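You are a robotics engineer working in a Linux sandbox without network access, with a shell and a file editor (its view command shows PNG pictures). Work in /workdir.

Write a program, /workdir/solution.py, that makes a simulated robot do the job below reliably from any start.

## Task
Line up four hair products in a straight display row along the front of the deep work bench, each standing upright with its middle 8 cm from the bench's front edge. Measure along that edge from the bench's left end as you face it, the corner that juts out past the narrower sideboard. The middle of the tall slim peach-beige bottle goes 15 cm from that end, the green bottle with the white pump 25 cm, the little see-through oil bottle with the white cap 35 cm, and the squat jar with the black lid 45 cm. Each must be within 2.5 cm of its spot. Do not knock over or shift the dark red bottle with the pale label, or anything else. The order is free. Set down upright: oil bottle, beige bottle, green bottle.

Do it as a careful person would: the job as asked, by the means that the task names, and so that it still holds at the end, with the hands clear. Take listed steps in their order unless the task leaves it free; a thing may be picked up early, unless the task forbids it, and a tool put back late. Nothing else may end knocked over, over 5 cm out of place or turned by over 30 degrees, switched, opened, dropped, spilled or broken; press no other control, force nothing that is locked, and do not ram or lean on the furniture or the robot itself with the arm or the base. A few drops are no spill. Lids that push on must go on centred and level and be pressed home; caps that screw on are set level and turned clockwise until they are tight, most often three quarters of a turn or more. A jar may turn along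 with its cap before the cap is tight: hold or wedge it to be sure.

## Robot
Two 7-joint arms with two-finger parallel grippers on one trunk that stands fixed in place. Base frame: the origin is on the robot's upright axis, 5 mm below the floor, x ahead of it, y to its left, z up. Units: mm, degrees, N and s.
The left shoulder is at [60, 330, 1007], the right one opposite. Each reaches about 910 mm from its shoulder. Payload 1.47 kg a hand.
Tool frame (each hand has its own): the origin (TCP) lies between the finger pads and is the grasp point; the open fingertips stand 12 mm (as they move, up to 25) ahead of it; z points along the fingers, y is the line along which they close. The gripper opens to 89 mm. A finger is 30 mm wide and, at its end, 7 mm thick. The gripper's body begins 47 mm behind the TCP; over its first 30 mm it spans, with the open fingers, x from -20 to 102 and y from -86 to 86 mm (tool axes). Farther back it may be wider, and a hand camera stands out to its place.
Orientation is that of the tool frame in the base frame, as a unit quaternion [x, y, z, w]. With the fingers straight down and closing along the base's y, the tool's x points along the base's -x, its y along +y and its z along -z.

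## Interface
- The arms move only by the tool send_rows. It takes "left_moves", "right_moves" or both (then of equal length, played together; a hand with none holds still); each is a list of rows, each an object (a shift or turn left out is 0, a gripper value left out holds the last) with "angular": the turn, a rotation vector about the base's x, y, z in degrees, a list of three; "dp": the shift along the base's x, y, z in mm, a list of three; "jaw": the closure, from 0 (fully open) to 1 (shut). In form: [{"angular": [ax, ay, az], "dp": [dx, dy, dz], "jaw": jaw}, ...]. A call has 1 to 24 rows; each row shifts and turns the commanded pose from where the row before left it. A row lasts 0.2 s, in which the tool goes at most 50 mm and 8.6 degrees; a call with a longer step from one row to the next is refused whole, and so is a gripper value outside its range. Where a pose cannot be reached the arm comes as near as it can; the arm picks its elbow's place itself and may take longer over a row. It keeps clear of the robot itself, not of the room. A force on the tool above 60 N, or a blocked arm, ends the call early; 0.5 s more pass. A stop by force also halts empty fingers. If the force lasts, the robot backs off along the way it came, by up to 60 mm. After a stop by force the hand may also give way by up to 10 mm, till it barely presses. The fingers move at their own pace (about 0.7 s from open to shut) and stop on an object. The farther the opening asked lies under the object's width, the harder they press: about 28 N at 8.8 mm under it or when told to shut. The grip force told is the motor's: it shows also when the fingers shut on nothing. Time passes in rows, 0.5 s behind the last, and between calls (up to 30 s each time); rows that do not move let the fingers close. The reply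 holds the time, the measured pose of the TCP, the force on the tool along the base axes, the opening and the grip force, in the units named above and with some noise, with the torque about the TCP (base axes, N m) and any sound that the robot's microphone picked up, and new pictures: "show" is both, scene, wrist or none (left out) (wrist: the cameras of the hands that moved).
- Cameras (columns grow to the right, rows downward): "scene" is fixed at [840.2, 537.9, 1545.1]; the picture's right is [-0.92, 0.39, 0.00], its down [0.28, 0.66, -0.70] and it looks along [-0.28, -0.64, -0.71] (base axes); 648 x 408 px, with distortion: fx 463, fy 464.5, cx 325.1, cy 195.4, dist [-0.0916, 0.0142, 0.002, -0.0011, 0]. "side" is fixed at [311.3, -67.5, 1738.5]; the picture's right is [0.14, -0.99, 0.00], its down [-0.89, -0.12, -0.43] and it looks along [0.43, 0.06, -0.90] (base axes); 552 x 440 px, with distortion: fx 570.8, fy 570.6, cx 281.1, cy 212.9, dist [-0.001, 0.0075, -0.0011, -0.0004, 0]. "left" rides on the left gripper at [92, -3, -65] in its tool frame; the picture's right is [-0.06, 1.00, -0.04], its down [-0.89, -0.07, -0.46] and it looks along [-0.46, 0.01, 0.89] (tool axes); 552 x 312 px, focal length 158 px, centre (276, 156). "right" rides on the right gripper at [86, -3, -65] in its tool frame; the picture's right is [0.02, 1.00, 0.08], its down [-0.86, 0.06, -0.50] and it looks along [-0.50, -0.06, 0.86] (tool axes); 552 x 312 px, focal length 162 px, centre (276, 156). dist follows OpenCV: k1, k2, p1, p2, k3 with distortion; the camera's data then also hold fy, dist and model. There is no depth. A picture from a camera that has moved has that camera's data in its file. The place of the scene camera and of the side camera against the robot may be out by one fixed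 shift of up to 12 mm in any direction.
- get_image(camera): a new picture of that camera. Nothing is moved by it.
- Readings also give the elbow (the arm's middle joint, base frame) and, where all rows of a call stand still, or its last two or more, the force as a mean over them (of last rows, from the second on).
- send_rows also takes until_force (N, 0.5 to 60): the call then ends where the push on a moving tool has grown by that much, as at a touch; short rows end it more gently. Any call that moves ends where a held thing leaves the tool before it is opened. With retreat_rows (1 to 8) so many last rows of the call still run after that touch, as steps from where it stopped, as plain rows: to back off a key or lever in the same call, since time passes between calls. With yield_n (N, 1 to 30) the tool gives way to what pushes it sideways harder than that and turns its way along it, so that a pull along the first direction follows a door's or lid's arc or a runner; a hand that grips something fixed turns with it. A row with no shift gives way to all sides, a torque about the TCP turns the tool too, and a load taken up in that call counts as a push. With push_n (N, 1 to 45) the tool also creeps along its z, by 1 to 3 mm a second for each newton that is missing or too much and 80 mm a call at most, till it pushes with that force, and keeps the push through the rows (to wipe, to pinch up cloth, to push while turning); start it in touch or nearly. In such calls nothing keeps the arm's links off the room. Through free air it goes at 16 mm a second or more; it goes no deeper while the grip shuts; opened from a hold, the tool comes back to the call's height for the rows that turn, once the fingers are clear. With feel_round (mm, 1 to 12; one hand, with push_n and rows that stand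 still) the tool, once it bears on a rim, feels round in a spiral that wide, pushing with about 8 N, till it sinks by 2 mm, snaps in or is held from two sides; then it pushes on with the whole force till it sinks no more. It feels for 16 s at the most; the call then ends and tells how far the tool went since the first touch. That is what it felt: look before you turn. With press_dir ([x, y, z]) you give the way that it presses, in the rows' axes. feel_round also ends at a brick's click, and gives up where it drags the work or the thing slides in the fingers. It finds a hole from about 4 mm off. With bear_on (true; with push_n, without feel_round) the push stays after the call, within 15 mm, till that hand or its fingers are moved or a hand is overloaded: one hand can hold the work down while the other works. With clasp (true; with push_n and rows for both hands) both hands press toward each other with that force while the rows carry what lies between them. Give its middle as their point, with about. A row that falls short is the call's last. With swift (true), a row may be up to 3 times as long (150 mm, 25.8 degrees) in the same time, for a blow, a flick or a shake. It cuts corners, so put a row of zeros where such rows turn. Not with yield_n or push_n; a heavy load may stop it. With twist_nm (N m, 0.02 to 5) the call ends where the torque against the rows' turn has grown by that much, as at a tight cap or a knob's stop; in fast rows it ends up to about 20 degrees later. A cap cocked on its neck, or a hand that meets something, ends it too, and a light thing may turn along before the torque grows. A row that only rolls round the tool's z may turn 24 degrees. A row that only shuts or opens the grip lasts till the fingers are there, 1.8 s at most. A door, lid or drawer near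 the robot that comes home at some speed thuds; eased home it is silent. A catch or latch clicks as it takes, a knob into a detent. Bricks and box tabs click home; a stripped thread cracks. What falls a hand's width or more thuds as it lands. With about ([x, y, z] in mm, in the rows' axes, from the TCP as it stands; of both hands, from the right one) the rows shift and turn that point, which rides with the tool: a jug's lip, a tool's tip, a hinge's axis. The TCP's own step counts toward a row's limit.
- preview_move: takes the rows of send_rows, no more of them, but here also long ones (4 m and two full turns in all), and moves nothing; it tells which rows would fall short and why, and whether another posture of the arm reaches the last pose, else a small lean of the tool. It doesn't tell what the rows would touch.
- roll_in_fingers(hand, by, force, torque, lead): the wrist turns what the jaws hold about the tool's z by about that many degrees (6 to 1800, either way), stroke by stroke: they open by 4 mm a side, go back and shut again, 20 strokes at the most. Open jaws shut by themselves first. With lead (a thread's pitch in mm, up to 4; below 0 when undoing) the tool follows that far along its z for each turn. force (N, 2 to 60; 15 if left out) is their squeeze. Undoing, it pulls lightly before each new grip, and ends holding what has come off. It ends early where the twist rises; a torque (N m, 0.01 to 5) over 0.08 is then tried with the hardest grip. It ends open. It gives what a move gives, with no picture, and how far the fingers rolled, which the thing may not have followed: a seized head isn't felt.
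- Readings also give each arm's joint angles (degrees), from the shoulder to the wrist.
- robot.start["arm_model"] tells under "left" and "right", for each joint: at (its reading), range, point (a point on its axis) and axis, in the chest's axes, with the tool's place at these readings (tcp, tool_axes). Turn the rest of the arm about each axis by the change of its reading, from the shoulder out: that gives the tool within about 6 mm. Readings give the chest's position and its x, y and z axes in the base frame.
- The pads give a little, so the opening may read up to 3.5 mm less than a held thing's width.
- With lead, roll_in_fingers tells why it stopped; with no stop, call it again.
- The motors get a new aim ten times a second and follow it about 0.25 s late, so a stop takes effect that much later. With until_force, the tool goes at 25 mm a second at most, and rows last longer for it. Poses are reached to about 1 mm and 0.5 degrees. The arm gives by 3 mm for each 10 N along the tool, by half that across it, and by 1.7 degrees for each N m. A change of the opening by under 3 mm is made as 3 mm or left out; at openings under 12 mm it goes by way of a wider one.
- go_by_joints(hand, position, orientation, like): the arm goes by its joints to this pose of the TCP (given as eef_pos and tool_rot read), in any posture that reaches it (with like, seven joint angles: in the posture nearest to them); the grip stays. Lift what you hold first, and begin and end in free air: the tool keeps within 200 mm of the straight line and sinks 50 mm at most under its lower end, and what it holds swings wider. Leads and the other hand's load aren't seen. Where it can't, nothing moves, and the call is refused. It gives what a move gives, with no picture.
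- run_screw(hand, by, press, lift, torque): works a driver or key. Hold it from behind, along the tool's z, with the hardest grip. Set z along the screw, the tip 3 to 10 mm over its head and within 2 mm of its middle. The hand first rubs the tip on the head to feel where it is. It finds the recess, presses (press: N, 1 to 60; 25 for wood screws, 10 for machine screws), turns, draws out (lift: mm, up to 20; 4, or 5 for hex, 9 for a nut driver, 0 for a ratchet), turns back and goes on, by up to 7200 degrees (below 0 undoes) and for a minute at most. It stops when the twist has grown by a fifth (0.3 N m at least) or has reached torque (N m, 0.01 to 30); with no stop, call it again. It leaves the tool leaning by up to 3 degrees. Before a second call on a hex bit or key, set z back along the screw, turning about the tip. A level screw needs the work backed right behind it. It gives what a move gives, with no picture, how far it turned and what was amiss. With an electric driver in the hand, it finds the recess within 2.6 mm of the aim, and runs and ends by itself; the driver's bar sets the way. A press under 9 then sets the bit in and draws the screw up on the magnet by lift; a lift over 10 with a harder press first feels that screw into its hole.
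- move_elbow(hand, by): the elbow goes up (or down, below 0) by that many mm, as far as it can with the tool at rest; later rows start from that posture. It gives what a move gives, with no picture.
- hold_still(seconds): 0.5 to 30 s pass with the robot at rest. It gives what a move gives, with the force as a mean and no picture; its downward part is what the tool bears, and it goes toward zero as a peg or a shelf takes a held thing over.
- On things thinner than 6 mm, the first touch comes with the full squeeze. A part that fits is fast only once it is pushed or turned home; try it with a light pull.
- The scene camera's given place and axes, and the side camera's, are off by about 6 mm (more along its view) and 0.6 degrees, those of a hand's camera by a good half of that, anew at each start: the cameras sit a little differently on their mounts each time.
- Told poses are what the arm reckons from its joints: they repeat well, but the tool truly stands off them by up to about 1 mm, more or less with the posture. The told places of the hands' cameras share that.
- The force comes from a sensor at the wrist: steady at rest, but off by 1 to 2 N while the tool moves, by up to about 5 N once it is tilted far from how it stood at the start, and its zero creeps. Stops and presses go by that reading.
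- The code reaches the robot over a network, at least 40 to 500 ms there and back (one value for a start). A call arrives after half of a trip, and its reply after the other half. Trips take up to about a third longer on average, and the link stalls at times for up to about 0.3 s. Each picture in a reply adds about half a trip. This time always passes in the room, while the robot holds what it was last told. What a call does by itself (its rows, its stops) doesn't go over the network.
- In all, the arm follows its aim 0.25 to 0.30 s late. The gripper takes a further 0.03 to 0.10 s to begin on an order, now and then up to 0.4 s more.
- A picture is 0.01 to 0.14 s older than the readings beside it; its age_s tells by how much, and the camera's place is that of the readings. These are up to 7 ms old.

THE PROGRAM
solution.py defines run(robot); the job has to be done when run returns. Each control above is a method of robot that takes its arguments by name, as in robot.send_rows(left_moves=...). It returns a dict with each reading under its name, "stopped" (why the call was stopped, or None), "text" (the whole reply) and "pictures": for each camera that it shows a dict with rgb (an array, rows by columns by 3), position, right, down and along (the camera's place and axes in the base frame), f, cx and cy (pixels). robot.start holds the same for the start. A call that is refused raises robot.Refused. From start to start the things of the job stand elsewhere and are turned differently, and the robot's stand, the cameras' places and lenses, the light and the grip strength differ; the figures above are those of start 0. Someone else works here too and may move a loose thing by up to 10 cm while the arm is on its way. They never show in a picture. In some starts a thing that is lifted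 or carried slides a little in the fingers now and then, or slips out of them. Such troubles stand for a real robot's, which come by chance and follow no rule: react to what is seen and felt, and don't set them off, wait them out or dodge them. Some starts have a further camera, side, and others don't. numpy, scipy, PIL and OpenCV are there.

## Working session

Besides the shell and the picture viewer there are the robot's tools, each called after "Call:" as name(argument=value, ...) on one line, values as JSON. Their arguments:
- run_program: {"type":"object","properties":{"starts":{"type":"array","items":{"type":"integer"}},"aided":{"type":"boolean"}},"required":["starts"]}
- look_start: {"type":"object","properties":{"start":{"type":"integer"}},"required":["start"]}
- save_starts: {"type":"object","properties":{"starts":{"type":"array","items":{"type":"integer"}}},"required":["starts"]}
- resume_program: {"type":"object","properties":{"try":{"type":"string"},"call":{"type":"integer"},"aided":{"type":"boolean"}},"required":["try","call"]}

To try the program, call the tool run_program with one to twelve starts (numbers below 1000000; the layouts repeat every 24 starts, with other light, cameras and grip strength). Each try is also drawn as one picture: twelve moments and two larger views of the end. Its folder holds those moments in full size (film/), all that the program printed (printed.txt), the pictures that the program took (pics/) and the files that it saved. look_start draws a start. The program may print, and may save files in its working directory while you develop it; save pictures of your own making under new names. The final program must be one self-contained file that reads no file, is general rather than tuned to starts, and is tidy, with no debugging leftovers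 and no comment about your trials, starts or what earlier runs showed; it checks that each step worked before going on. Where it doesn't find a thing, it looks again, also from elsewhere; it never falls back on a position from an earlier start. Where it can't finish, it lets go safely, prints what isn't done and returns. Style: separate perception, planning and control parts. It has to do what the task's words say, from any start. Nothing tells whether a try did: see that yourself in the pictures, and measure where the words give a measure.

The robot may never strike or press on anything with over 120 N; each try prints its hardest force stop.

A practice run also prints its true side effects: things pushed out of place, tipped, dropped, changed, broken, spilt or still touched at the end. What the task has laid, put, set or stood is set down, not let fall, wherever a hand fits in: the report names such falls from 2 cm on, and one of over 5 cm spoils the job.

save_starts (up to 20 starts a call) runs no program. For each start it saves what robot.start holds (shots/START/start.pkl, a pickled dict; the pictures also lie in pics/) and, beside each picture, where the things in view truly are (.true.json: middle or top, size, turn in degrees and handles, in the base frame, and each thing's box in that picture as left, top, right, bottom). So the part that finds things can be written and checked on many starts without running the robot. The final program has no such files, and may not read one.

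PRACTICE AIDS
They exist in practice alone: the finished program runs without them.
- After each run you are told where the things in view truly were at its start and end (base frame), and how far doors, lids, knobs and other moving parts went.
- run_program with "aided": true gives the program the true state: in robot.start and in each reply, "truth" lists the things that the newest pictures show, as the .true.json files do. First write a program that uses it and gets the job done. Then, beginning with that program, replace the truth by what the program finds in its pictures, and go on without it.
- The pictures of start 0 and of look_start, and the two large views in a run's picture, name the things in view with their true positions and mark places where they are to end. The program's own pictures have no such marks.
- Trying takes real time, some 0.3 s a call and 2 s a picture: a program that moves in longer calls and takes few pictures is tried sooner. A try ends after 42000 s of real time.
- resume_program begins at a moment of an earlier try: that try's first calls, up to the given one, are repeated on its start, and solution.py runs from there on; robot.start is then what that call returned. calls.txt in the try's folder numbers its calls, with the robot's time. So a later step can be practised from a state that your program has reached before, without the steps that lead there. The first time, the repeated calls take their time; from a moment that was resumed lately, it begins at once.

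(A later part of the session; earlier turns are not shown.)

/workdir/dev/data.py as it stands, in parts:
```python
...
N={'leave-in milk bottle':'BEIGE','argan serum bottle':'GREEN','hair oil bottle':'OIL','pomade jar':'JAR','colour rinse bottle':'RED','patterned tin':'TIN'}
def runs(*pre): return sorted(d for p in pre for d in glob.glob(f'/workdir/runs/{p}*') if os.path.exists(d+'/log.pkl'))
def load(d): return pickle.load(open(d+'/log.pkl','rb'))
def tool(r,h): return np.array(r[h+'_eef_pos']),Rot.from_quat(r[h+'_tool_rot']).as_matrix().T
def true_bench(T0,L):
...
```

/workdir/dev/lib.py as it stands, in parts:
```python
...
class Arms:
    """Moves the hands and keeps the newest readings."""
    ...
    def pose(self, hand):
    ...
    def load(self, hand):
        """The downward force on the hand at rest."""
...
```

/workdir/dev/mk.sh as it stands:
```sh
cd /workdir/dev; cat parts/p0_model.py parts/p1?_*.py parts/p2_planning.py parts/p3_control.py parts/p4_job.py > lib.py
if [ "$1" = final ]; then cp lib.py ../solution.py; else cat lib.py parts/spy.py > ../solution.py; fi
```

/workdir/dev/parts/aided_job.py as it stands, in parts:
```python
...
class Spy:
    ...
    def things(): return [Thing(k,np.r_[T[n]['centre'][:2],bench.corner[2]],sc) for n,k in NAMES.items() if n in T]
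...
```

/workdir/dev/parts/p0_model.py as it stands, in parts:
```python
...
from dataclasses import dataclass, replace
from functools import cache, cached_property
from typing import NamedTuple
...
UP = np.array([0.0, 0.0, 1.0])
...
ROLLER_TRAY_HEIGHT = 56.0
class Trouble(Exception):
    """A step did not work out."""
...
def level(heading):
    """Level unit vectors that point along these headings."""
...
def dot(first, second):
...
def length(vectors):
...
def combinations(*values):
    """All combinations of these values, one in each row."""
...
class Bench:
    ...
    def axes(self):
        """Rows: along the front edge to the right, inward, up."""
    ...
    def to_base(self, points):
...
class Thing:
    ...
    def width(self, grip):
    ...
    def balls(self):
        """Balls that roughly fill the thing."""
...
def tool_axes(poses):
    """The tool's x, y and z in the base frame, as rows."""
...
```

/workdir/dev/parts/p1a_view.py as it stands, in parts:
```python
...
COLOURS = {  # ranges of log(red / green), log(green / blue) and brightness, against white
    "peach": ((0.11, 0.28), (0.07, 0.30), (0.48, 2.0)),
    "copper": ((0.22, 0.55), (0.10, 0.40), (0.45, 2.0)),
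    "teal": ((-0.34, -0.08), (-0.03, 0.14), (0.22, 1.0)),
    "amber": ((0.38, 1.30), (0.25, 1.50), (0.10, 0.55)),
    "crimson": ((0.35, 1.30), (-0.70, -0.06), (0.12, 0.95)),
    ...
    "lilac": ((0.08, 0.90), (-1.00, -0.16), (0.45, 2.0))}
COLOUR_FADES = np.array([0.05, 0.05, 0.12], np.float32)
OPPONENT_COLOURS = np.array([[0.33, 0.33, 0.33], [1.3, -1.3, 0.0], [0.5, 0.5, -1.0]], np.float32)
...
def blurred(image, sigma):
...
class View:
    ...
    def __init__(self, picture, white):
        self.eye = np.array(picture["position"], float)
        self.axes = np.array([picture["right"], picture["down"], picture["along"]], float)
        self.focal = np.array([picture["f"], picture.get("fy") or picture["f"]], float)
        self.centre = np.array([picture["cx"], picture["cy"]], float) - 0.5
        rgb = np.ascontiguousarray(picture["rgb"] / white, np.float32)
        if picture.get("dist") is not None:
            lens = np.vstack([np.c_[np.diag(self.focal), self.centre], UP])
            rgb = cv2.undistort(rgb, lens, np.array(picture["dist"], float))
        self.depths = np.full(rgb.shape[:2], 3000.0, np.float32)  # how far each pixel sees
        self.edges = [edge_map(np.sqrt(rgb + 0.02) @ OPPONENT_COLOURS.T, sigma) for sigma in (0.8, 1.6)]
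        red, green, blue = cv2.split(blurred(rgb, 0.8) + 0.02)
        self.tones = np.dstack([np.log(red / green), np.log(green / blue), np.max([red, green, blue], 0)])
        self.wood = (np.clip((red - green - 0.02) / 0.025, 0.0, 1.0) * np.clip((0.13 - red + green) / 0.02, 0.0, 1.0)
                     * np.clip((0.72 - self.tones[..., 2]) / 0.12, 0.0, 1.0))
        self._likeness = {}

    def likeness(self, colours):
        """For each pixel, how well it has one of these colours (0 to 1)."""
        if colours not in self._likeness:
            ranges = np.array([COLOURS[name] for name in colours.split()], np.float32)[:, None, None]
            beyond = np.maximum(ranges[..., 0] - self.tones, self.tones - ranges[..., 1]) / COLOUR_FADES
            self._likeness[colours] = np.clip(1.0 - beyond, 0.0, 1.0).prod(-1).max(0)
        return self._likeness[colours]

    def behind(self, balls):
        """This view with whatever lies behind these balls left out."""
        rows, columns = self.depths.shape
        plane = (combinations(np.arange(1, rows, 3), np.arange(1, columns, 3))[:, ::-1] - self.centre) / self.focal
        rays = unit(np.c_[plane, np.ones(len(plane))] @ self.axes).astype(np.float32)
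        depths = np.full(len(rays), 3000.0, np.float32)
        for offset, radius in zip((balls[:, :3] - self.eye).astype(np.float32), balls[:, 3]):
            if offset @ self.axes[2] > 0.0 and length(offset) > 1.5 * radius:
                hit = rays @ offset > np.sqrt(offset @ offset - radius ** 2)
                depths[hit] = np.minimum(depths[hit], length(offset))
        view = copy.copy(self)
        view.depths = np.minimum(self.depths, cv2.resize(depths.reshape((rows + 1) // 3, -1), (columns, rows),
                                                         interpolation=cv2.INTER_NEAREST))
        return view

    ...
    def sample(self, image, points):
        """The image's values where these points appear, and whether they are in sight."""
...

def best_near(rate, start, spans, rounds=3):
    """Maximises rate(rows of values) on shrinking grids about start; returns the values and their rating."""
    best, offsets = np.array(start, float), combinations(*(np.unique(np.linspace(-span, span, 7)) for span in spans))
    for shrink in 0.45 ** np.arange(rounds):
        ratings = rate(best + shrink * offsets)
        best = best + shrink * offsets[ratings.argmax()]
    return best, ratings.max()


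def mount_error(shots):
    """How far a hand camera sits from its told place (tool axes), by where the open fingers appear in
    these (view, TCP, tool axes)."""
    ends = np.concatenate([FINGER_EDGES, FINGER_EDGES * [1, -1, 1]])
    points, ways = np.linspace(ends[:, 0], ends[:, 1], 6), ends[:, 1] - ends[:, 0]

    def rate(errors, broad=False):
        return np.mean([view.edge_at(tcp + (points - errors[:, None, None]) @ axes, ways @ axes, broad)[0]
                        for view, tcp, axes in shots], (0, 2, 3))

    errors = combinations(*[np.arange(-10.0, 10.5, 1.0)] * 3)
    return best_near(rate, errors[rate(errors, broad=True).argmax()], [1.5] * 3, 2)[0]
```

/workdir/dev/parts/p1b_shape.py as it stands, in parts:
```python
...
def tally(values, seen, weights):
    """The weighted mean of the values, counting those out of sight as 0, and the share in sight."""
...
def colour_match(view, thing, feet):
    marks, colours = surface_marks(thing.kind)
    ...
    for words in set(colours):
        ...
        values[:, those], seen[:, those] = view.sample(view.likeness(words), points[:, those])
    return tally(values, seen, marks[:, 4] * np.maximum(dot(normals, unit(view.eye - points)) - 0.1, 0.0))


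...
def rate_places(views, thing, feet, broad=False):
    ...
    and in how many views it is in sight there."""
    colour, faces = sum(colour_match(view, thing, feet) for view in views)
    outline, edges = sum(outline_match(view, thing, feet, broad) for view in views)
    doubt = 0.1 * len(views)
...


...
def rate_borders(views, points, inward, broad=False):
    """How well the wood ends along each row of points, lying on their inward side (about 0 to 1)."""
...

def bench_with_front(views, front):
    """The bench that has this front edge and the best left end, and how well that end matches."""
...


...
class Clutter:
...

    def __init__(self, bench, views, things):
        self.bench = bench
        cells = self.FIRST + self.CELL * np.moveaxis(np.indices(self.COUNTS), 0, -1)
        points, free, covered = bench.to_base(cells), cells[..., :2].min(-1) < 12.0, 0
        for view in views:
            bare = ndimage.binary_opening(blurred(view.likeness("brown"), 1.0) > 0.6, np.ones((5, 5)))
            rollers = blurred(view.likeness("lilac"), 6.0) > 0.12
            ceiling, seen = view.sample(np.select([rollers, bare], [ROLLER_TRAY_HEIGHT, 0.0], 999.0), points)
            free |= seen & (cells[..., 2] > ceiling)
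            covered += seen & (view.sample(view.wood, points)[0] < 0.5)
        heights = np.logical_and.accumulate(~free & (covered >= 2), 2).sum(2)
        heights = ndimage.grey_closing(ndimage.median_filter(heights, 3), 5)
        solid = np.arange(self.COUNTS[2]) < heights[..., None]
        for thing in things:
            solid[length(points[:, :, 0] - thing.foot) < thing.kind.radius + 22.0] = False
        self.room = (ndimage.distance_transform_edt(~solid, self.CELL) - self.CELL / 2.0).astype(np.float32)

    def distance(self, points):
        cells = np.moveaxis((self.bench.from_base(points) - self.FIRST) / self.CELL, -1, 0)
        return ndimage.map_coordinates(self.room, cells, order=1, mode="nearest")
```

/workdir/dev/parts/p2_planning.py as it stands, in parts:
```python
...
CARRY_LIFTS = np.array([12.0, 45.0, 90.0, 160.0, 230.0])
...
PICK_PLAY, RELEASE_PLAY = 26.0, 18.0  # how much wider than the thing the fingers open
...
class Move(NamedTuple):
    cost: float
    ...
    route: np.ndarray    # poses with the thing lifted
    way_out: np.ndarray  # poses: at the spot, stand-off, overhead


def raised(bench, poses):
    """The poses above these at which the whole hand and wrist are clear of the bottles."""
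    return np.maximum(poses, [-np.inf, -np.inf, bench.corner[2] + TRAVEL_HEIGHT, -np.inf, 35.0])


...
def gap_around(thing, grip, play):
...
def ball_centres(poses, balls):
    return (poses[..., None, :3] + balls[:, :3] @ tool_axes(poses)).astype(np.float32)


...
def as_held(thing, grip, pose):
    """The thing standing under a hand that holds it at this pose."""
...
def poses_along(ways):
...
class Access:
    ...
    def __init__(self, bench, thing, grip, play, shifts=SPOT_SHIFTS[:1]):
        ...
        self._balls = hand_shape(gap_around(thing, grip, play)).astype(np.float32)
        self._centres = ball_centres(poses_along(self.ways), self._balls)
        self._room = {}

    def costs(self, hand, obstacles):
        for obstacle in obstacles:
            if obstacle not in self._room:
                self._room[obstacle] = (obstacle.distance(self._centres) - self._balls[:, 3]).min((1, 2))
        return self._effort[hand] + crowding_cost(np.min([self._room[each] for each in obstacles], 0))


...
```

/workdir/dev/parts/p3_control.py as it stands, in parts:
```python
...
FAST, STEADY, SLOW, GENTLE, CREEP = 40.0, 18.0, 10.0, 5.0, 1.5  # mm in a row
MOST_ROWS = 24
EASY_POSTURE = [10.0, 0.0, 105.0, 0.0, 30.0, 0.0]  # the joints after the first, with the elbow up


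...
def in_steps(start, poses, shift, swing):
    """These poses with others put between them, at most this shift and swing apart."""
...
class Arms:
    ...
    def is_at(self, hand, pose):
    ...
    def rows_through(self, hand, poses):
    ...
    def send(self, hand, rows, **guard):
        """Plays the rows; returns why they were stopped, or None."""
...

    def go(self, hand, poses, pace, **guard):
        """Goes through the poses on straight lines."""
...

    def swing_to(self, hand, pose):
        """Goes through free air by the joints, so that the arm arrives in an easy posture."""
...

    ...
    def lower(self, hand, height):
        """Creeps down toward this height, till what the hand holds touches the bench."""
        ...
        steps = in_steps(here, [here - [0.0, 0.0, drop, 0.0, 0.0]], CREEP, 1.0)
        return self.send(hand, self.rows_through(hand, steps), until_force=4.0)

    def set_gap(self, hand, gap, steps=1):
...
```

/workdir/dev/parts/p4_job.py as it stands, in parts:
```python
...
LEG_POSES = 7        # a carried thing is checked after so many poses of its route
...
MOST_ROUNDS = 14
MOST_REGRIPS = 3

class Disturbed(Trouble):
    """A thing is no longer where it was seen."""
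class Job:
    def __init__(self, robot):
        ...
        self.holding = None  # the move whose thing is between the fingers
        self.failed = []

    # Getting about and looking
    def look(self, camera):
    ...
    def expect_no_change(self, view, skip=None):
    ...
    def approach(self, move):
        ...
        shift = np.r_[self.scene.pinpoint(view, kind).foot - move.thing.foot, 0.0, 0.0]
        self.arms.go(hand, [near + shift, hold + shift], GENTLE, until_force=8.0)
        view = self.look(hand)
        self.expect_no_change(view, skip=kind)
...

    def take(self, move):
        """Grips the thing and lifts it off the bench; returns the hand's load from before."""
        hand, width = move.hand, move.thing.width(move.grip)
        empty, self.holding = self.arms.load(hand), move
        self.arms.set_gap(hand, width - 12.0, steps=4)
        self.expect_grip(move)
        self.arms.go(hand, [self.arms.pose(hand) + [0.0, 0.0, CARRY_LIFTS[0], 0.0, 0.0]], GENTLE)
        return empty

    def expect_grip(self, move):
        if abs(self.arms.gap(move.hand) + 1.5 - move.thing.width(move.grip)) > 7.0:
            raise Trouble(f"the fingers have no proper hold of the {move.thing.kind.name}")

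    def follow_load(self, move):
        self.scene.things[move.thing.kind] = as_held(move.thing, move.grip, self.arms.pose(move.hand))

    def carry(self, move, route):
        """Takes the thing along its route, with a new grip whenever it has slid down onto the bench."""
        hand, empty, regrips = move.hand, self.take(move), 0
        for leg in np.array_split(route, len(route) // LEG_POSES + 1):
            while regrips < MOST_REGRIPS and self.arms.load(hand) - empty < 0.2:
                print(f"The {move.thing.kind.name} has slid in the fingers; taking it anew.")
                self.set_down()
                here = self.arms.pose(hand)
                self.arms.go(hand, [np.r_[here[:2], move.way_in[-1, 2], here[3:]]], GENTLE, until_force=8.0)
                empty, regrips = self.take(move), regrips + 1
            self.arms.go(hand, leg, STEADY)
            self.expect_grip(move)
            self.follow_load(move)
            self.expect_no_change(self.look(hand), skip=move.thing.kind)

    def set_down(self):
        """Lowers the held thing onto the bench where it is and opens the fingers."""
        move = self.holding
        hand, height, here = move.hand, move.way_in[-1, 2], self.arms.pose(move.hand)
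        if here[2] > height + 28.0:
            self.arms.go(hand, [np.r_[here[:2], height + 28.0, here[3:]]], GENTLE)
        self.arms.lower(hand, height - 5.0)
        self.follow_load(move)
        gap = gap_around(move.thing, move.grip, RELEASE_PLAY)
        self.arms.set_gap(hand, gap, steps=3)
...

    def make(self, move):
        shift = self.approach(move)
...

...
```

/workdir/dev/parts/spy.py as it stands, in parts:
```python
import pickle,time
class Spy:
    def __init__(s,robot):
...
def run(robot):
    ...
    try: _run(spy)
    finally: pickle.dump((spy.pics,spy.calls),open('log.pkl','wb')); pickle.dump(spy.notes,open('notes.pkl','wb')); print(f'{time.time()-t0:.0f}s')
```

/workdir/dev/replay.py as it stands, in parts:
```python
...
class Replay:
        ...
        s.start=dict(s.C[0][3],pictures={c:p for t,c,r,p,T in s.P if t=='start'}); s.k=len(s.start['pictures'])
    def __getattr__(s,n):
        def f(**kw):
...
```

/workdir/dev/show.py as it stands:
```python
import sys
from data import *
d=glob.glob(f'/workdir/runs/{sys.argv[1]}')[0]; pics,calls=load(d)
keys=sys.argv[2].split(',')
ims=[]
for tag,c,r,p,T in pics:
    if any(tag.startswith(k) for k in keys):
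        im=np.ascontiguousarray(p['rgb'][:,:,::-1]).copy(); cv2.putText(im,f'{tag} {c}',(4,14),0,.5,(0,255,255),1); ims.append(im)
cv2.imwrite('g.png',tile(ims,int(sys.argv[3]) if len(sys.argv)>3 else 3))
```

```bash
cd /workdir/dev; cat > t17.py <<'E'
import sys
from data import *
import lib as L
d=runs(sys.argv[1])[0]; P,C=load(d); b,sc=true_bench(C[0][4],L); h=sys.argv[2]
class R: pass
for i in range(int(sys.argv[3]),int(sys.argv[4])):
    c=C[i]; r=c[3]; R.start=r; p=L.Arms(R).pose(h)
    if c[1] not in('get_image','hold_still'): print(i,c[0][:8],c[1][:6],p,np.array(r[h+'_joint angles']).round(),c[2] or '',c[5][:400])
E
python tl.py 015_start1213 | grep -n -i "jar\|survey"; python t17.py 015_start1213 right 92 122; python -c "
from data import *
P,C=load(runs('015_start1213')[0]); print(C[0][3]['arm_model']['right']['range'])"
```

```text
2:0 0s start  BEIGE[166 220  90] GREEN[ 50 202  89] OIL[596 152  48] JAR[300 200  30] RED[584  73  74] TIN[773 125  68]
4:9 25s survey 
16:92 165s over jar 
17:97 169s near jar 
18:100 177s at jar 
19:102 179s held jar 
20:107 188s left jar  JAR[357 179  30]
21:111 199s survey 
23:129 224s over jar 
24:133 227s near jar 
25:136 236s at jar 
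26:138 238s held jar 
27:154 264s left jar  JAR[451  80  30]
33:186 320s survey 
92 over jar send_r [ 472.7 -424.1 1149.8  -15.3   88.1] [-20. -10.   6.  98.   1.  90.   2.]  
93 over jar send_r [ 467.6 -419.6 1149.4  -15.3   88. ] [-19. -12.   6. 100.   1.  90.   2.]  
94 over jar go_by_ [ 499.9 -380.4 1149.7  -33.    87.8] [-9. -7.  3. 94. -1. 90. 27.]  
95 over jar send_r [ 596.6 -458.9 1149.1  -33.    88.2] [-13.  18.  -0.  64.  -0.  96.  20.]  
97 near jar previe [ 596.6 -458.9 1149.1  -33.    88.2] [-13.  18.  -0.  64.  -0.  96.  20.]  every row is in reach
98 near jar send_r [ 599.5 -460.4  931.7  -33.    88.1] [-12.  17.  -1. 102.  -0.  60.  20.]  
100 at jar send_r [ 600.8 -461.9  860.   -33.    87.8] [-12.  22.  -1. 107.  -0.  49.  20.]  
103 held jar send_r [ 600.8 -461.9  860.3  -33.    87.8] [-12.  22.  -1. 108.  -0.  49.  20.]  
104 held jar send_r [ 601.1 -461.7  872.5  -33.    87.8] [-12.  21.  -1. 107.  -0.  50.  20.]  
106 held jar send_r [ 539.5 -487.8  877.6  -24.3   87.4] [-17.  11.  -2. 120.   0.  47.   6.]  
107 left jar send_r [ 538.6 -488.   878.1  -24.4   87.8] [-16.  11.  -2. 119.   0.  48.   6.] stopped in row 3 (right hand): the force on the tool changed by as much as was asked; the commanded pose now lies on the row's line, as far along as the tool got 
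108 left jar send_r [ 537.1 -488.9  877.7  -24.4   88.3] [-16.  11.  -2. 119.  -0.  48.   6.]  
109 left jar send_r [ 536.7 -488.3 1014.6  -24.5   88. ] [-16.   3.  -2. 106.   0.  69.   6.]  
110 left jar send_r [ 537.4 -488.6 1149.5  -24.5   88.3] [-16.   6.  -2.  80.  -0.  92.   6.]  
111 survey send_r [ 461.8 -427.7 1149.5  -24.5   88.5] [-14. -12.   0. 100.  -0.  90.  11.]  
112 survey go_by_ [ 641.7 -158.4 1149.9  -12.    48. ] [ 16.   0.   7. 102. -32.  46.  51.]  
114 survey go_by_ [ 534.4 -337.9 1150.   -21.2   48.1] [ -2. -28.   6. 130. -21.  40.  36.]  
115 survey send_r [ 557.  -357.9 1150.2  -21.6   48. ] [ -3. -23.   4. 127. -22.  39.  35.]  
117 survey send_r [ 533.2 -338.7 1149.5  -21.8   47.9] [ -3. -28.   6. 130. -22.  41.  37.]  
118 survey go_by_ [ 355.1 -470.9 1150.1  -32.5   54.8] [-22. -56.   0. 143.  -7.  58.  12.]  
120 survey go_by_ [ 276.6 -656.8 1149.7  -47.1   52.7] [-63. -44.   2. 139.  13.  49. -19.]  
121 survey send_r [ 284.  -662.8 1150.   -47.3   53. ] [-63. -42.   3. 137.  13.  48. -18.]  
[[-175.0, 175.0], [-116.0, 118.0], [-175.0, 175.0], [-3.0, 181.0], [-175.0, 175.0], [-95.0, 178.0], [-175.0, 175.0]]
```

```bash
cd /workdir/dev; python t16.py 015_start1213 jar right | cut -c1-150; ls ../runs/015_start1213/pics | head -50 | tr '\n' ' '; python show.py 015_start1213 "at jar,held jar,near jar" 3
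```

```text
102 hold_s t179.3 [300.1 201.2  36.3] F [0.0, 0.0, -0.1] gap 88.9 0.0 
103 send_r t181.2 [300.2 201.2  36.3] F [-0.9, 0.3, 0.8] gap 75.2 28.1 
104 send_r t182.7 [299.8 201.3  48.5] F [0.3, 0.1, -5.2] gap 75.2 27.8 
105 hold_s t184.4 [299.8 201.3  48.3] F [0.2, 0.2, -5.2] gap 75.2 27.7 
106 send_r t187.0 [358.9 169.8  53.6] F [2.3, 1.3, 4.8] gap 69.1 15.6 
107 send_r t188.2 [359.6 169.3  54.1] F [1.4, 0.2, 0.4] gap 68.8 15.4 stopped in row 3 (right hand): the force on the tool changed by as much as was a
108 send_r t190.1 [361.2 168.7  53.7] F [0.8, -0.3, -0.2] gap 88.9 0.1 
109 send_r t193.8 [361.  168.  190.6] F [0.5, 0.1, 0.1] gap 88.9 0.1 
110 send_r t197.5 [360.8 168.7 325.5] F [0.1, -0.1, -0.2] gap 88.9 0.0 
138 hold_s t237.7 [358.  180.6  36.6] F [0.6, -0.1, -0.4] gap 88.9 0.1 
139 send_r t239.8 [357.7 181.1  36.6] F [1.6, 0.4, -0.4] gap 73.4 27.4 
140 send_r t241.9 [357.1 181.   51. ] F [0.4, 0.1, 1.7] gap 71.3 27.1 
141 hold_s t243.5 [357.  181.   51.2] F [1.1, 0.0, 2.3] gap 71.3 27.0 
142 send_r t244.4 [357.1 180.7  52. ] F [1.0, 0.2, -0.9] gap 70.9 26.4 stopped in row 1 (right hand): the force on the tool changed by as much as was 
143 send_r t246.1 [357.  180.9  51.6] F [0.6, 0.2, 0.2] gap 88.9 0.1 
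144 send_r t247.6 [357.5 180.3  36.2] F [0.5, -0.3, 0.0] gap 88.9 0.1 
145 hold_s t249.2 [357.5 180.3  36.3] F [0.5, 0.1, 0.0] gap 88.9 0.1 
146 send_r t250.9 [357.4 180.4  36.4] F [-0.8, 0.1, 0.5] gap 73.1 24.7 
147 send_r t252.3 [357.6 180.6  48.7] F [0.4, 0.0, -5.1] gap 73.1 25.1 
148 hold_s t254.0 [357.6 180.6  48.8] F [0.4, 0.1, -5.0] gap 73.1 25.5 
149 send_r t256.7 [439.6 146.2  49. ] F [0.7, 0.7, -5.1] gap 73.1 24.9 
150 get_im t256.7 [439.6 146.2  49. ] F [0.7, 0.7, -5.1] gap 73.1 24.9  [439.3 145.5  43. ] 0
151 hold_s t258.7 [439.4 146.3  48.9] F [1.0, 0.8, -5.1] gap 73.1 25.0 
152 send_r t260.8 [450.5  80.3  48.5] F [0.4, -0.3, -5.3] gap 73.1 25.0 
153 get_im t260.8 [450.5  80.3  48.5] F [0.4, -0.3, -5.3] gap 73.1 25.0  [450.8  78.9  42. ] 0
154 send_r t264.1 [450.6  80.7  36.3] F [0.9, -0.1, -3.3] gap 73.1 25.7 stopped in row 12 (right hand): the force on the tool changed by as much as wa
155 send_r t265.8 [450.1  80.   36. ] F [0.3, -0.1, -0.2] gap 88.9 0.1 
156 send_r t268.3 [451.   80.2 107.8] F [0.4, 0.3, -0.5] gap 88.9 0.1 
157 get_im t268.3 [451.   80.2 107.8] F [0.4, 0.3, -0.5] gap 88.9 0.1  [450.9  80.3  30. ] 0
158 send_r t272.3 [451.2  80.7 326.1] F [0.3, -0.1, -0.2] gap 88.9 0.0 
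000_left.json 000_left.png 000_right.json 000_right.png 000_scene.json 000_scene.png 000_side.json 000_side.png 009_left.json 009_left.png 010_right.json 010_right.png 013_right.json 013_right.png 016_right.json 016_right.png 020_right.json 020_right.png 023_right.json 023_right.png 027_right.json 027_right.png 029_left.json 029_left.png 030_right.json 030_right.png 035_right.json 035_right.png 039_right.json 039_right.png 041_right.json 041_right.png 058_right.json 058_right.png 062_right.json 062_right.png 067_right.json 067_right.png 074_right.json 074_right.png 077_right.json 077_right.png 080_right.json 080_right.png 096_right.json 096_right.png 099_right.json 099_right.png 103_right.json 103_right.png 
```

View /workdir/dev/g.png

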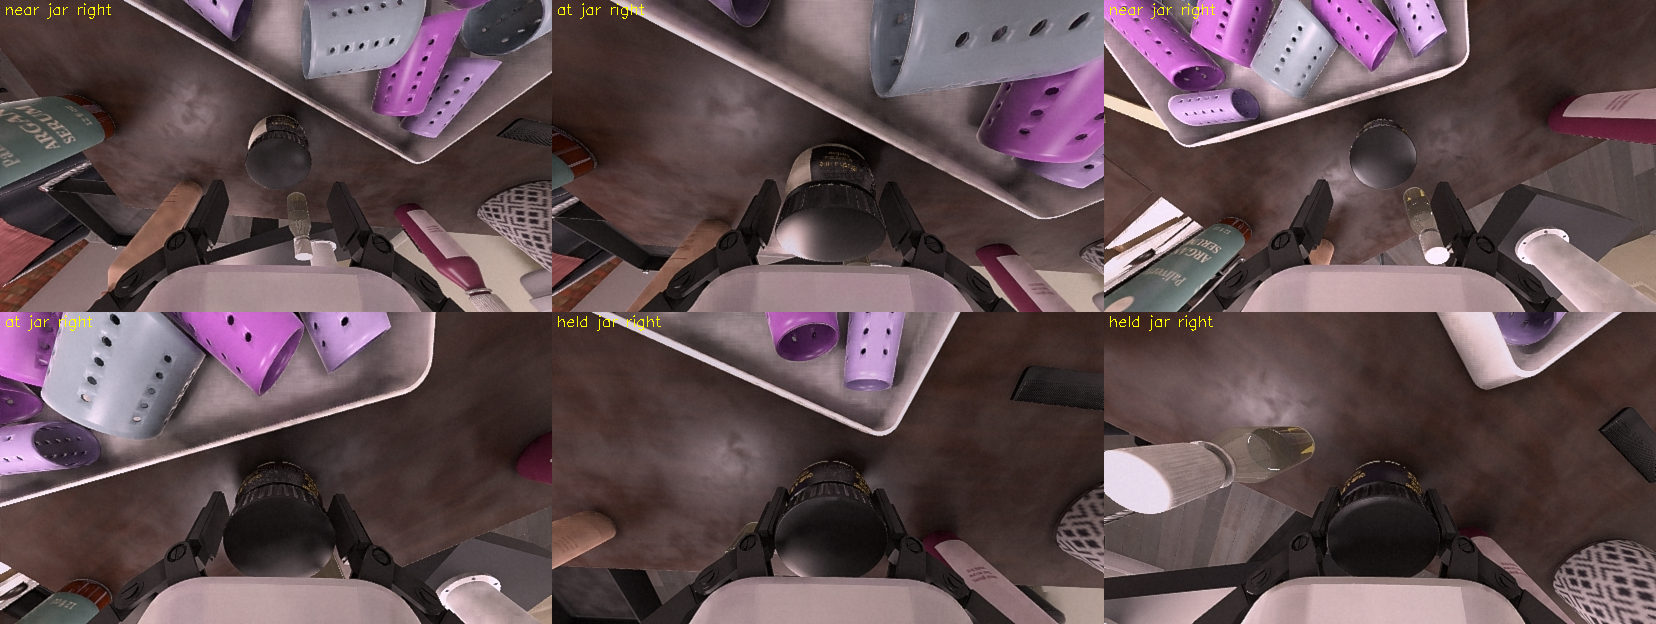

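```bash
cd /workdir/dev && cat > ed.py <<'E'
def sub(f,a,b):
    f='/workdir/dev/parts/'+f; s=open(f).read(); assert s.count(a)==1,(f,a,s.count(a)); open(f,'w').write(s.replace(a,b))
def between(f,a,b,new):
    f='/workdir/dev/parts/'+f; s=open(f).read(); i=s.index(a); j=s.index(b,i) if b else len(s); open(f,'w').write(s[:i]+new+s[j:])
E
python - <<'E'
from ed import *
f='p1a_view.py'
sub(f,'''        self.tones = np.dstack([np.log(red / green), np.log(green / blue), np.max([red, green, blue], 0)])
        self.wood = (np.clip((red - green - 0.02) / 0.025, 0.0, 1.0) * np.clip((0.13 - red + green) / 0.02, 0.0, 1.0)
                     * np.clip((0.72 - self.tones[..., 2]) / 0.12, 0.0, 1.0))
''','''        light = np.max([red, green, blue], 0)
        self.tones = np.array([np.log(red / green), np.log(green / blue), light], np.float16)
        self.wood = (np.clip((red - green - 0.02) / 0.025, 0.0, 1.0) * np.clip((0.13 - red + green) / 0.02, 0.0, 1.0)
                     * np.clip((0.72 - light) / 0.12, 0.0, 1.0))
''')
between(f,'    def likeness','    def behind','''    def likeness(self, colours):
        """For each pixel, how well it has one of these colours, in percent."""
        if colours not in self._likeness:
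            tones, best = self.tones.astype(np.float32), 0.0
            for name in colours.split():
                best = np.maximum(best, np.prod([np.clip(1.0 - np.maximum(low - tone, tone - high) / fade, 0.0, 1.0)
                                                 for (low, high), tone, fade in zip(COLOURS[name], tones, FADES)], 0))
            self._likeness[colours] = np.uint8(100.0 * best + 0.5)
        return self._likeness[colours]

''')
sub(f,'COLOUR_FADES = np.array([0.05, 0.05, 0.12], np.float32)','FADES = (0.05, 0.05, 0.12)  # how far beyond these ranges a colour still counts a little')
sub(f,'''def best_near(''','''def in_batches(rate, rows):
    """rate(rows), worked out piecemeal to spare memory."""
    return np.concatenate([rate(batch) for batch in np.array_split(rows, len(rows) // 500 + 1)], -1)


def best_of(rate, rows):
    return rows[in_batches(rate, rows).argmax()]


def best_near(''')
between(f,'    errors = combinations(*[np.arange(-10.0',None,'''    rough = best_of(partial(rate, broad=True), combinations(*[np.arange(-10.0, 10.5, 1.0)] * 3))
    return best_near(rate, rough, [1.5] * 3, 2)[0]


''')
sub('p0_model.py','import cache, cached_property','import cache, cached_property, partial')
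f='p1b_shape.py'
sub(f,'return tally(values, seen, marks[:, 4] * np.maximum(dot(','return tally(values / 100.0, seen, marks[:, 4] * np.maximum(dot(')
sub(f,'''    colour, faces = sum(colour_match(view, thing, feet) for view in views)
    feet = feet[np.argsort''','''    colour, faces = sum(in_batches(partial(colour_match, view, thing), feet) for view in views)
    feet = feet[np.argsort''')
E
grep -n "def rate_borders\|class Clutter\|def find_bench" parts/p1*.py
```

```text
parts/p1b_shape.py:108:def rate_borders(views, points, inward, broad=False):
parts/p1b_shape.py:136:def find_bench(views):
parts/p1b_shape.py:157:class Clutter:
```

```bash
cd /workdir/dev && python - <<'E'
from ed import *
f='p1b_shape.py'
between(f,'def bench_with_front','class Clutter','''def best_bench(views, fronts, spans):
    """The bench with the best of these front edges and the best left end, and how well it matches."""
    rate = partial(rate_fronts, views)
    (heading, distance, height), rating = best_near(rate, best_of(rate, fronts), spans, 2)
    bench = Bench(distance * level(heading) + height * UP, heading)
    ends = np.arange(-700.0, 0.0)
    points = bench.to_base(combinations(ends, np.arange(8.0, 240.0, 8.0), [0.0])).reshape(len(ends), -1, 3)
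    ratings = np.mean([rate_borders(views, points, bench.axes[0], broad) for broad in (False, True)], 0)
    return replace(bench, corner=bench.to_base([ends[ratings.argmax()], 0.0, 0.0])), min(rating, ratings.max())


def find_bench(views):
    """The bench, roughly, and how well it matches."""
    fronts = combinations(np.arange(-70.0, 71.0, 2.0), np.arange(440.0, 761.0, 10.0), np.arange(730.0, 900.0, 20.0))
    nearby = combinations(np.arange(-3.0, 3.1, 0.5), np.arange(-39.0, 40.0, 3.0), np.arange(-48.0, 49.0, 6.0))
    return best_bench(views, best_of(partial(rate_fronts, views, broad=True), fronts) + nearby, [0.5, 3.0, 6.0])


def refine_bench(views, bench, height):
    """The bench, whose top is at this height, and how well it matches."""
    nearby = combinations(np.arange(-4.0, 4.1, 0.5), np.arange(-30.0, 31.0, 2.0), [0.0])
    return best_bench(views, [bench.heading, bench.corner @ bench.axes[1], height] + nearby, [0.5, 2.0, 0.0])


''')
between(f,'    def __init__(self, bench, views, things):','    def distance(self, points):\n        cells','''    def __init__(self, bench, views, things):
        self.bench = bench
        ground = self.FIRST + self.CELL * np.moveaxis(np.indices((*self.COUNTS[:2], 1)), 0, -1)[:, :, 0]
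        ceilings = [self._ceiling(view) for view in views]
        filled, heights = ground[..., :2].min(-1) >= 12.0, 0
        for rise in self.CELL * np.arange(self.COUNTS[2]):
            points, covered = bench.to_base(ground + rise * UP), 0
            for view, ceiling in zip(views, ceilings):
                highest, seen = view.sample(ceiling, points)
                filled &= ~seen | (self.FIRST[2] + rise <= highest)
                covered += seen & (view.sample(view.wood, points)[0] < 0.5)
            filled &= covered >= 2
            heights += filled
        heights = ndimage.grey_closing(ndimage.median_filter(heights, 3), 5)
        for thing in things:
            heights[length(bench.to_base(ground) - thing.foot) < thing.kind.radius + 22.0] = 0
        free = np.arange(self.COUNTS[2]) >= heights[..., None]
        self.room = (ndimage.distance_transform_edt(free, self.CELL) - self.CELL / 2.0).astype(np.float32)

    @staticmethod
    def _ceiling(view):
        """For each pixel, the height over the bench down to which its line of sight is known to be free."""
        bare = ndimage.binary_opening(blurred(view.likeness("brown"), 1.0) > 60, np.ones((5, 5)))
        rollers = blurred(view.likeness("lilac"), 6.0) > 12
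        return np.select([rollers, bare], [ROLLER_TRAY_HEIGHT, 0.0], 999.0).astype(np.float32)

''')
f='p2_planning.py'
between(f,'        self._centres = ball','        return self._effort[hand]','''        self._room = {}

    def costs(self, hand, obstacles):
        new = [obstacle for obstacle in obstacles if obstacle not in self._room]
        if new:
            centres = ball_centres(poses_along(self.ways), self._balls)
            self._room |= {each: (each.distance(centres) - self._balls[:, 3]).min((1, 2)) for each in new}
''')
sub(f,'''    return (poses[..., None, :3] + balls[:, :3] @ tool_axes(poses)).astype(np.float32)''','''    return np.float32(poses[..., None, :3]) + np.float32(balls[:, :3]) @ np.float32(tool_axes(poses))''')
f='p3_control.py'
between(f,'    def go(self','    def swing_to','''    def try_to_go(self, hand, poses, pace, **guard):
        """Goes through the poses on straight lines; returns why the hand did not arrive, or None."""
        steps = in_steps(self.pose(hand), poses, pace, min(7.5, pace / 3.0))
        for part in np.array_split(steps, len(steps) // (MOST_ROWS - 1) + 1):
            stopped = self.send(hand, self.rows_through(hand, part) + [{}], **guard)
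            if stopped or not self.is_at(hand, part[-1]):
                return stopped or "it came to rest beside its aim"
        return None

    def go(self, hand, poses, pace, **guard):
        hindrance = self.try_to_go(hand, poses, pace, **guard)
        if hindrance:
            raise Trouble(f"the {hand} hand did not arrive ({hindrance})")

    def at_height(self, hand, height):
        """The hand's pose, moved up or down to this height."""
        pose = self.pose(hand)
        return np.r_[pose[:2], height, pose[3:]]

''')
sub(f,'until_force=4.0)','until_force=TOUCH)')
sub(f,'MOST_ROWS = 24\n','MOST_ROWS = 24\nTOUCH, BUMP = 4.0, 8.0  # N\n')
f='p4_job.py'
sub(f,'GENTLE, until_force=8.0)\n        view','GENTLE, until_force=BUMP)\n        view')
between(f,'    def take(self','    def make(self','''    def take(self, move):
        """Grips the thing and lifts it off the bench."""
        hand = move.hand
        self.empty_load, self.holding = self.arms.load(hand), move
        self.arms.set_gap(hand, move.thing.width(move.grip) - 12.0, steps=4)
        self.expect_grip(move)
        self.arms.try_to_go(hand, [self.arms.at_height(hand, move.height + CARRY_LIFTS[0])], GENTLE)

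    def has_grip(self, move):
        return abs(self.arms.gap(move.hand) + 1.5 - move.thing.width(move.grip)) < 7.0

    def expect_grip(self, move):
        if not self.has_grip(move):
            raise Trouble(f"the fingers have no proper hold of the {move.thing.kind.name}")

    def has_slid(self, hand):
        """Whether the held thing has slid down onto the bench: its weight is missing, and it touches too early."""
        if self.arms.load(hand) - self.empty_load > 1.2:
            return False
        here = self.arms.pose(hand)
        if self.arms.lower(hand, here[2] - 7.5):
            return True
        self.arms.try_to_go(hand, [here], GENTLE)
        return False

    def follow_load(self, move):
        self.scene.things[move.thing.kind] = as_held(move.thing, move.grip, self.arms.pose(move.hand))

    def carry(self, move, route):
        """Takes the thing slowly along its route, with a new grip whenever it has slid."""
        hand, kind, hindrance = move.hand, move.thing.kind, None
        self.take(move)
        for _ in range(len(route) // LEG_POSES + MOST_HALTS):
            if not self.has_grip(move):
                raise Disturbed(f"the {kind.name} has slipped out of the fingers")
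            if self.has_slid(hand):
                print(f"The {kind.name} has slid in the fingers; taking it anew.")
                self.set_down()
                self.arms.go(hand, [self.arms.at_height(hand, move.height)], GENTLE, until_force=BUMP)
                self.take(move)
                hindrance = None
                continue
            if hindrance:
                raise Disturbed(f"the {kind.name} was jolted on its way")
            leg = route[:LEG_POSES]
            hindrance = self.arms.try_to_go(hand, leg, STEADY, until_force=TOUCH)
            self.follow_load(move)
            self.expect_no_change(self.look(hand), skip=kind)
            route = route[length(leg - self.arms.pose(hand)).argmin() if hindrance else len(leg):]
            if not len(route):
                return
        raise Trouble(f"the {kind.name} keeps sliding in the fingers")

    def set_down(self):
        """Lowers the held thing onto the bench where it is and opens the fingers."""
        move, hand = self.holding, self.holding.hand
        if self.has_grip(move):
            if self.arms.pose(hand)[2] > move.height + 28.0:
                self.arms.try_to_go(hand, [self.arms.at_height(hand, move.height + 28.0)], GENTLE, until_force=TOUCH)
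            self.arms.lower(hand, move.height - 5.0)
            self.follow_load(move)
        gap = gap_around(move.thing, move.grip, RELEASE_PLAY)
        self.arms.set_gap(hand, gap, steps=3)
        if self.arms.gap(hand) < gap - 5.0:
            self.arms.set_gap(hand, gap)
        self.holding = None

''')
sub(f,'MOST_REGRIPS = 3','MOST_HALTS = 10')
sub(f,'''        self.failed = []
''','''        self.empty_load = 0.0
        self.failed = []
''')
sub('p2_planning.py','''    way_out: np.ndarray  # poses: at the spot, stand-off, overhead
''','''    way_out: np.ndarray  # poses: at the spot, stand-off, overhead

    @property
    def height(self):
        """Of the TCP while the thing stands on the bench."""
        return self.way_in[-1, 2]
''')
# lighter spy: stream to disk
between('spy.py','class Spy:','    def __getattr__','''class Stream:
    def __init__(s,n): s.f=open(n,'wb'); s.n=0
    def append(s,x): pickle.dump(x,s.f); s.f.flush(); s.n+=1
    def __len__(s): return s.n
class Spy:
    def __init__(s,robot):
        s.r=robot; s.start=robot.start; s.Refused=robot.Refused; s.T={}; s.pics=Stream('pics.pkl'); s.calls=Stream('calls.pkl'); s.tags=['start']; s.last=None; s.notes=[]; s.rec('start',robot.start)
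    def rec(s,name,r):
        for t in r.get('truth',[]): s.T[t['name']]=t
        if 'left_eef_pos' in r: s.last={k:v for k,v in r.items() if k not in('pictures','truth')}
        s.calls.append((s.tags[0],name,r['stopped'],s.last,dict(s.T),r['text'] if name=='preview_move' else ''))
        for c,p in r['pictures'].items(): s.pics.append((s.tags[0],c,s.last,p,dict(s.T)))
        if r['pictures'] and len(s.tags)>1: s.tags.pop(0)
''')
sub('spy.py',"pickle.dump((spy.pics,spy.calls),open('log.pkl','wb')); ","import resource; ")
sub('spy.py',"print(f'{time.time()-t0:.0f}s')","print(f'{time.time()-t0:.0f}s {resource.getrusage(0).ru_maxrss//1024}MB')")
s=open('data.py').read()
s=s.replace("if os.path.exists(d+'/log.pkl'))","if os.path.exists(d+'/log.pkl') or os.path.exists(d+'/calls.pkl'))").replace("def load(d): return pickle.load(open(d+'/log.pkl','rb'))","""def stream(n):
    f=open(n,'rb'); o=[]
    while f.peek(1): o.append(pickle.load(f))
    return o
def load(d): return pickle.load(open(d+'/log.pkl','rb')) if os.path.exists(d+'/log.pkl') else (stream(d+'/pics.pkl'),stream(d+'/calls.pkl'))""")
open('data.py','w').write(s)
E
sh mk.sh; python replay.py 015_start1200 2>&1 | tail -32 | cut -c1-150
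```

```text
make 1.2s rss 219 peak 235
next_move 2.5s rss 220 peak 235
Looking again: the jar was jolted on its way.
Traceback (most recent call last):
  File "/workdir/dev/replay.py", line 25, in <module>
    L.run(R); print(time.process_time())
    ~~~~~^^^
  File "/workdir/dev/lib.py", line 1303, in run
    job.work()
    ~~~~~~~~^^
  File "/workdir/dev/lib.py", line 1283, in work
    if self.build_row():
       ~~~~~~~~~~~~~~^^
  File "/workdir/dev/lib.py", line 1260, in build_row
    self.back_off()
    ~~~~~~~~~~~~~^^
  File "/workdir/dev/lib.py", line 1249, in back_off
    self.set_down()
    ~~~~~~~~~~~~~^^
  File "/workdir/dev/lib.py", line 1231, in set_down
    self.arms.set_gap(hand, gap, steps=3)
    ~~~~~~~~~~~~~~~~~^^^^^^^^^^^^^^^^^^^^
  File "/workdir/dev/lib.py", line 1066, in set_gap
    self.send(hand, [{"jaw": float(np.clip(1.0 - each / FULL_GAP, 0.0, 1.0))} for each in gaps])
    ~~~~~~~~~^^^^^^^^^^^^^^^^^^^^^^^^^^^^^^^^^^^^^^^^^^^^^^^^^^^^^^^^^^^^^^^^^^^^^^^^^^^^^^^^^^^
  File "/workdir/dev/lib.py", line 1018, in send
    self.readings = self.robot.send_rows(**{f"{hand}_moves": rows}, **guard)
                    ~~~~~~~~~~~~~~~~~~~~^^^^^^^^^^^^^^^^^^^^^^^^^^^^^^^^^^^^
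  File "/workdir/dev/replay.py", line 11, in f
    c=s.C[s.i]; s.i+=1; assert c[1]==n,(s.i,c[1],n)
                               ^^^^^^^
AssertionError: (72, 'get_image', 'send_rows')
```

```bash
cd /workdir/dev && python replay.py 015_start1200 2>&1 | head -19 | cut -c1-150; wc -l lib.py; wc -l parts/p[0-4]*.py
```

```text
import 87
loaded 117
mount_error 0.1s rss 153 peak 153
mount_error 0.1s rss 157 peak 157
mount_error 0.1s rss 171 peak 171
mount_error 0.1s rss 176 peak 176
find_bench 1.4s rss 176 peak 176
mount_error 0.2s rss 176 peak 176
mount_error 0.2s rss 176 peak 176
mount_error 0.2s rss 176 peak 176
mount_error 0.2s rss 182 peak 182
_find_things 1.4s rss 201 peak 205
_measure_bench 3.6s rss 202 peak 205
_find_things 1.2s rss 204 peak 208
__init__ 0.6s rss 217 peak 240
next_move 7.2s rss 219 peak 240
make 1.2s rss 219 peak 240
next_move 2.5s rss 220 peak 240
Looking again: the jar was jolted on its way.
1306 lib.py
  225 parts/p0_model.py
  145 parts/p1a_view.py
  185 parts/p1b_shape.py
  122 parts/p1c_scene.py
  242 parts/p2_old.py
  285 parts/p2_planning.py
  115 parts/p3_control.py
  229 parts/p4_job.py
 1548 total
```

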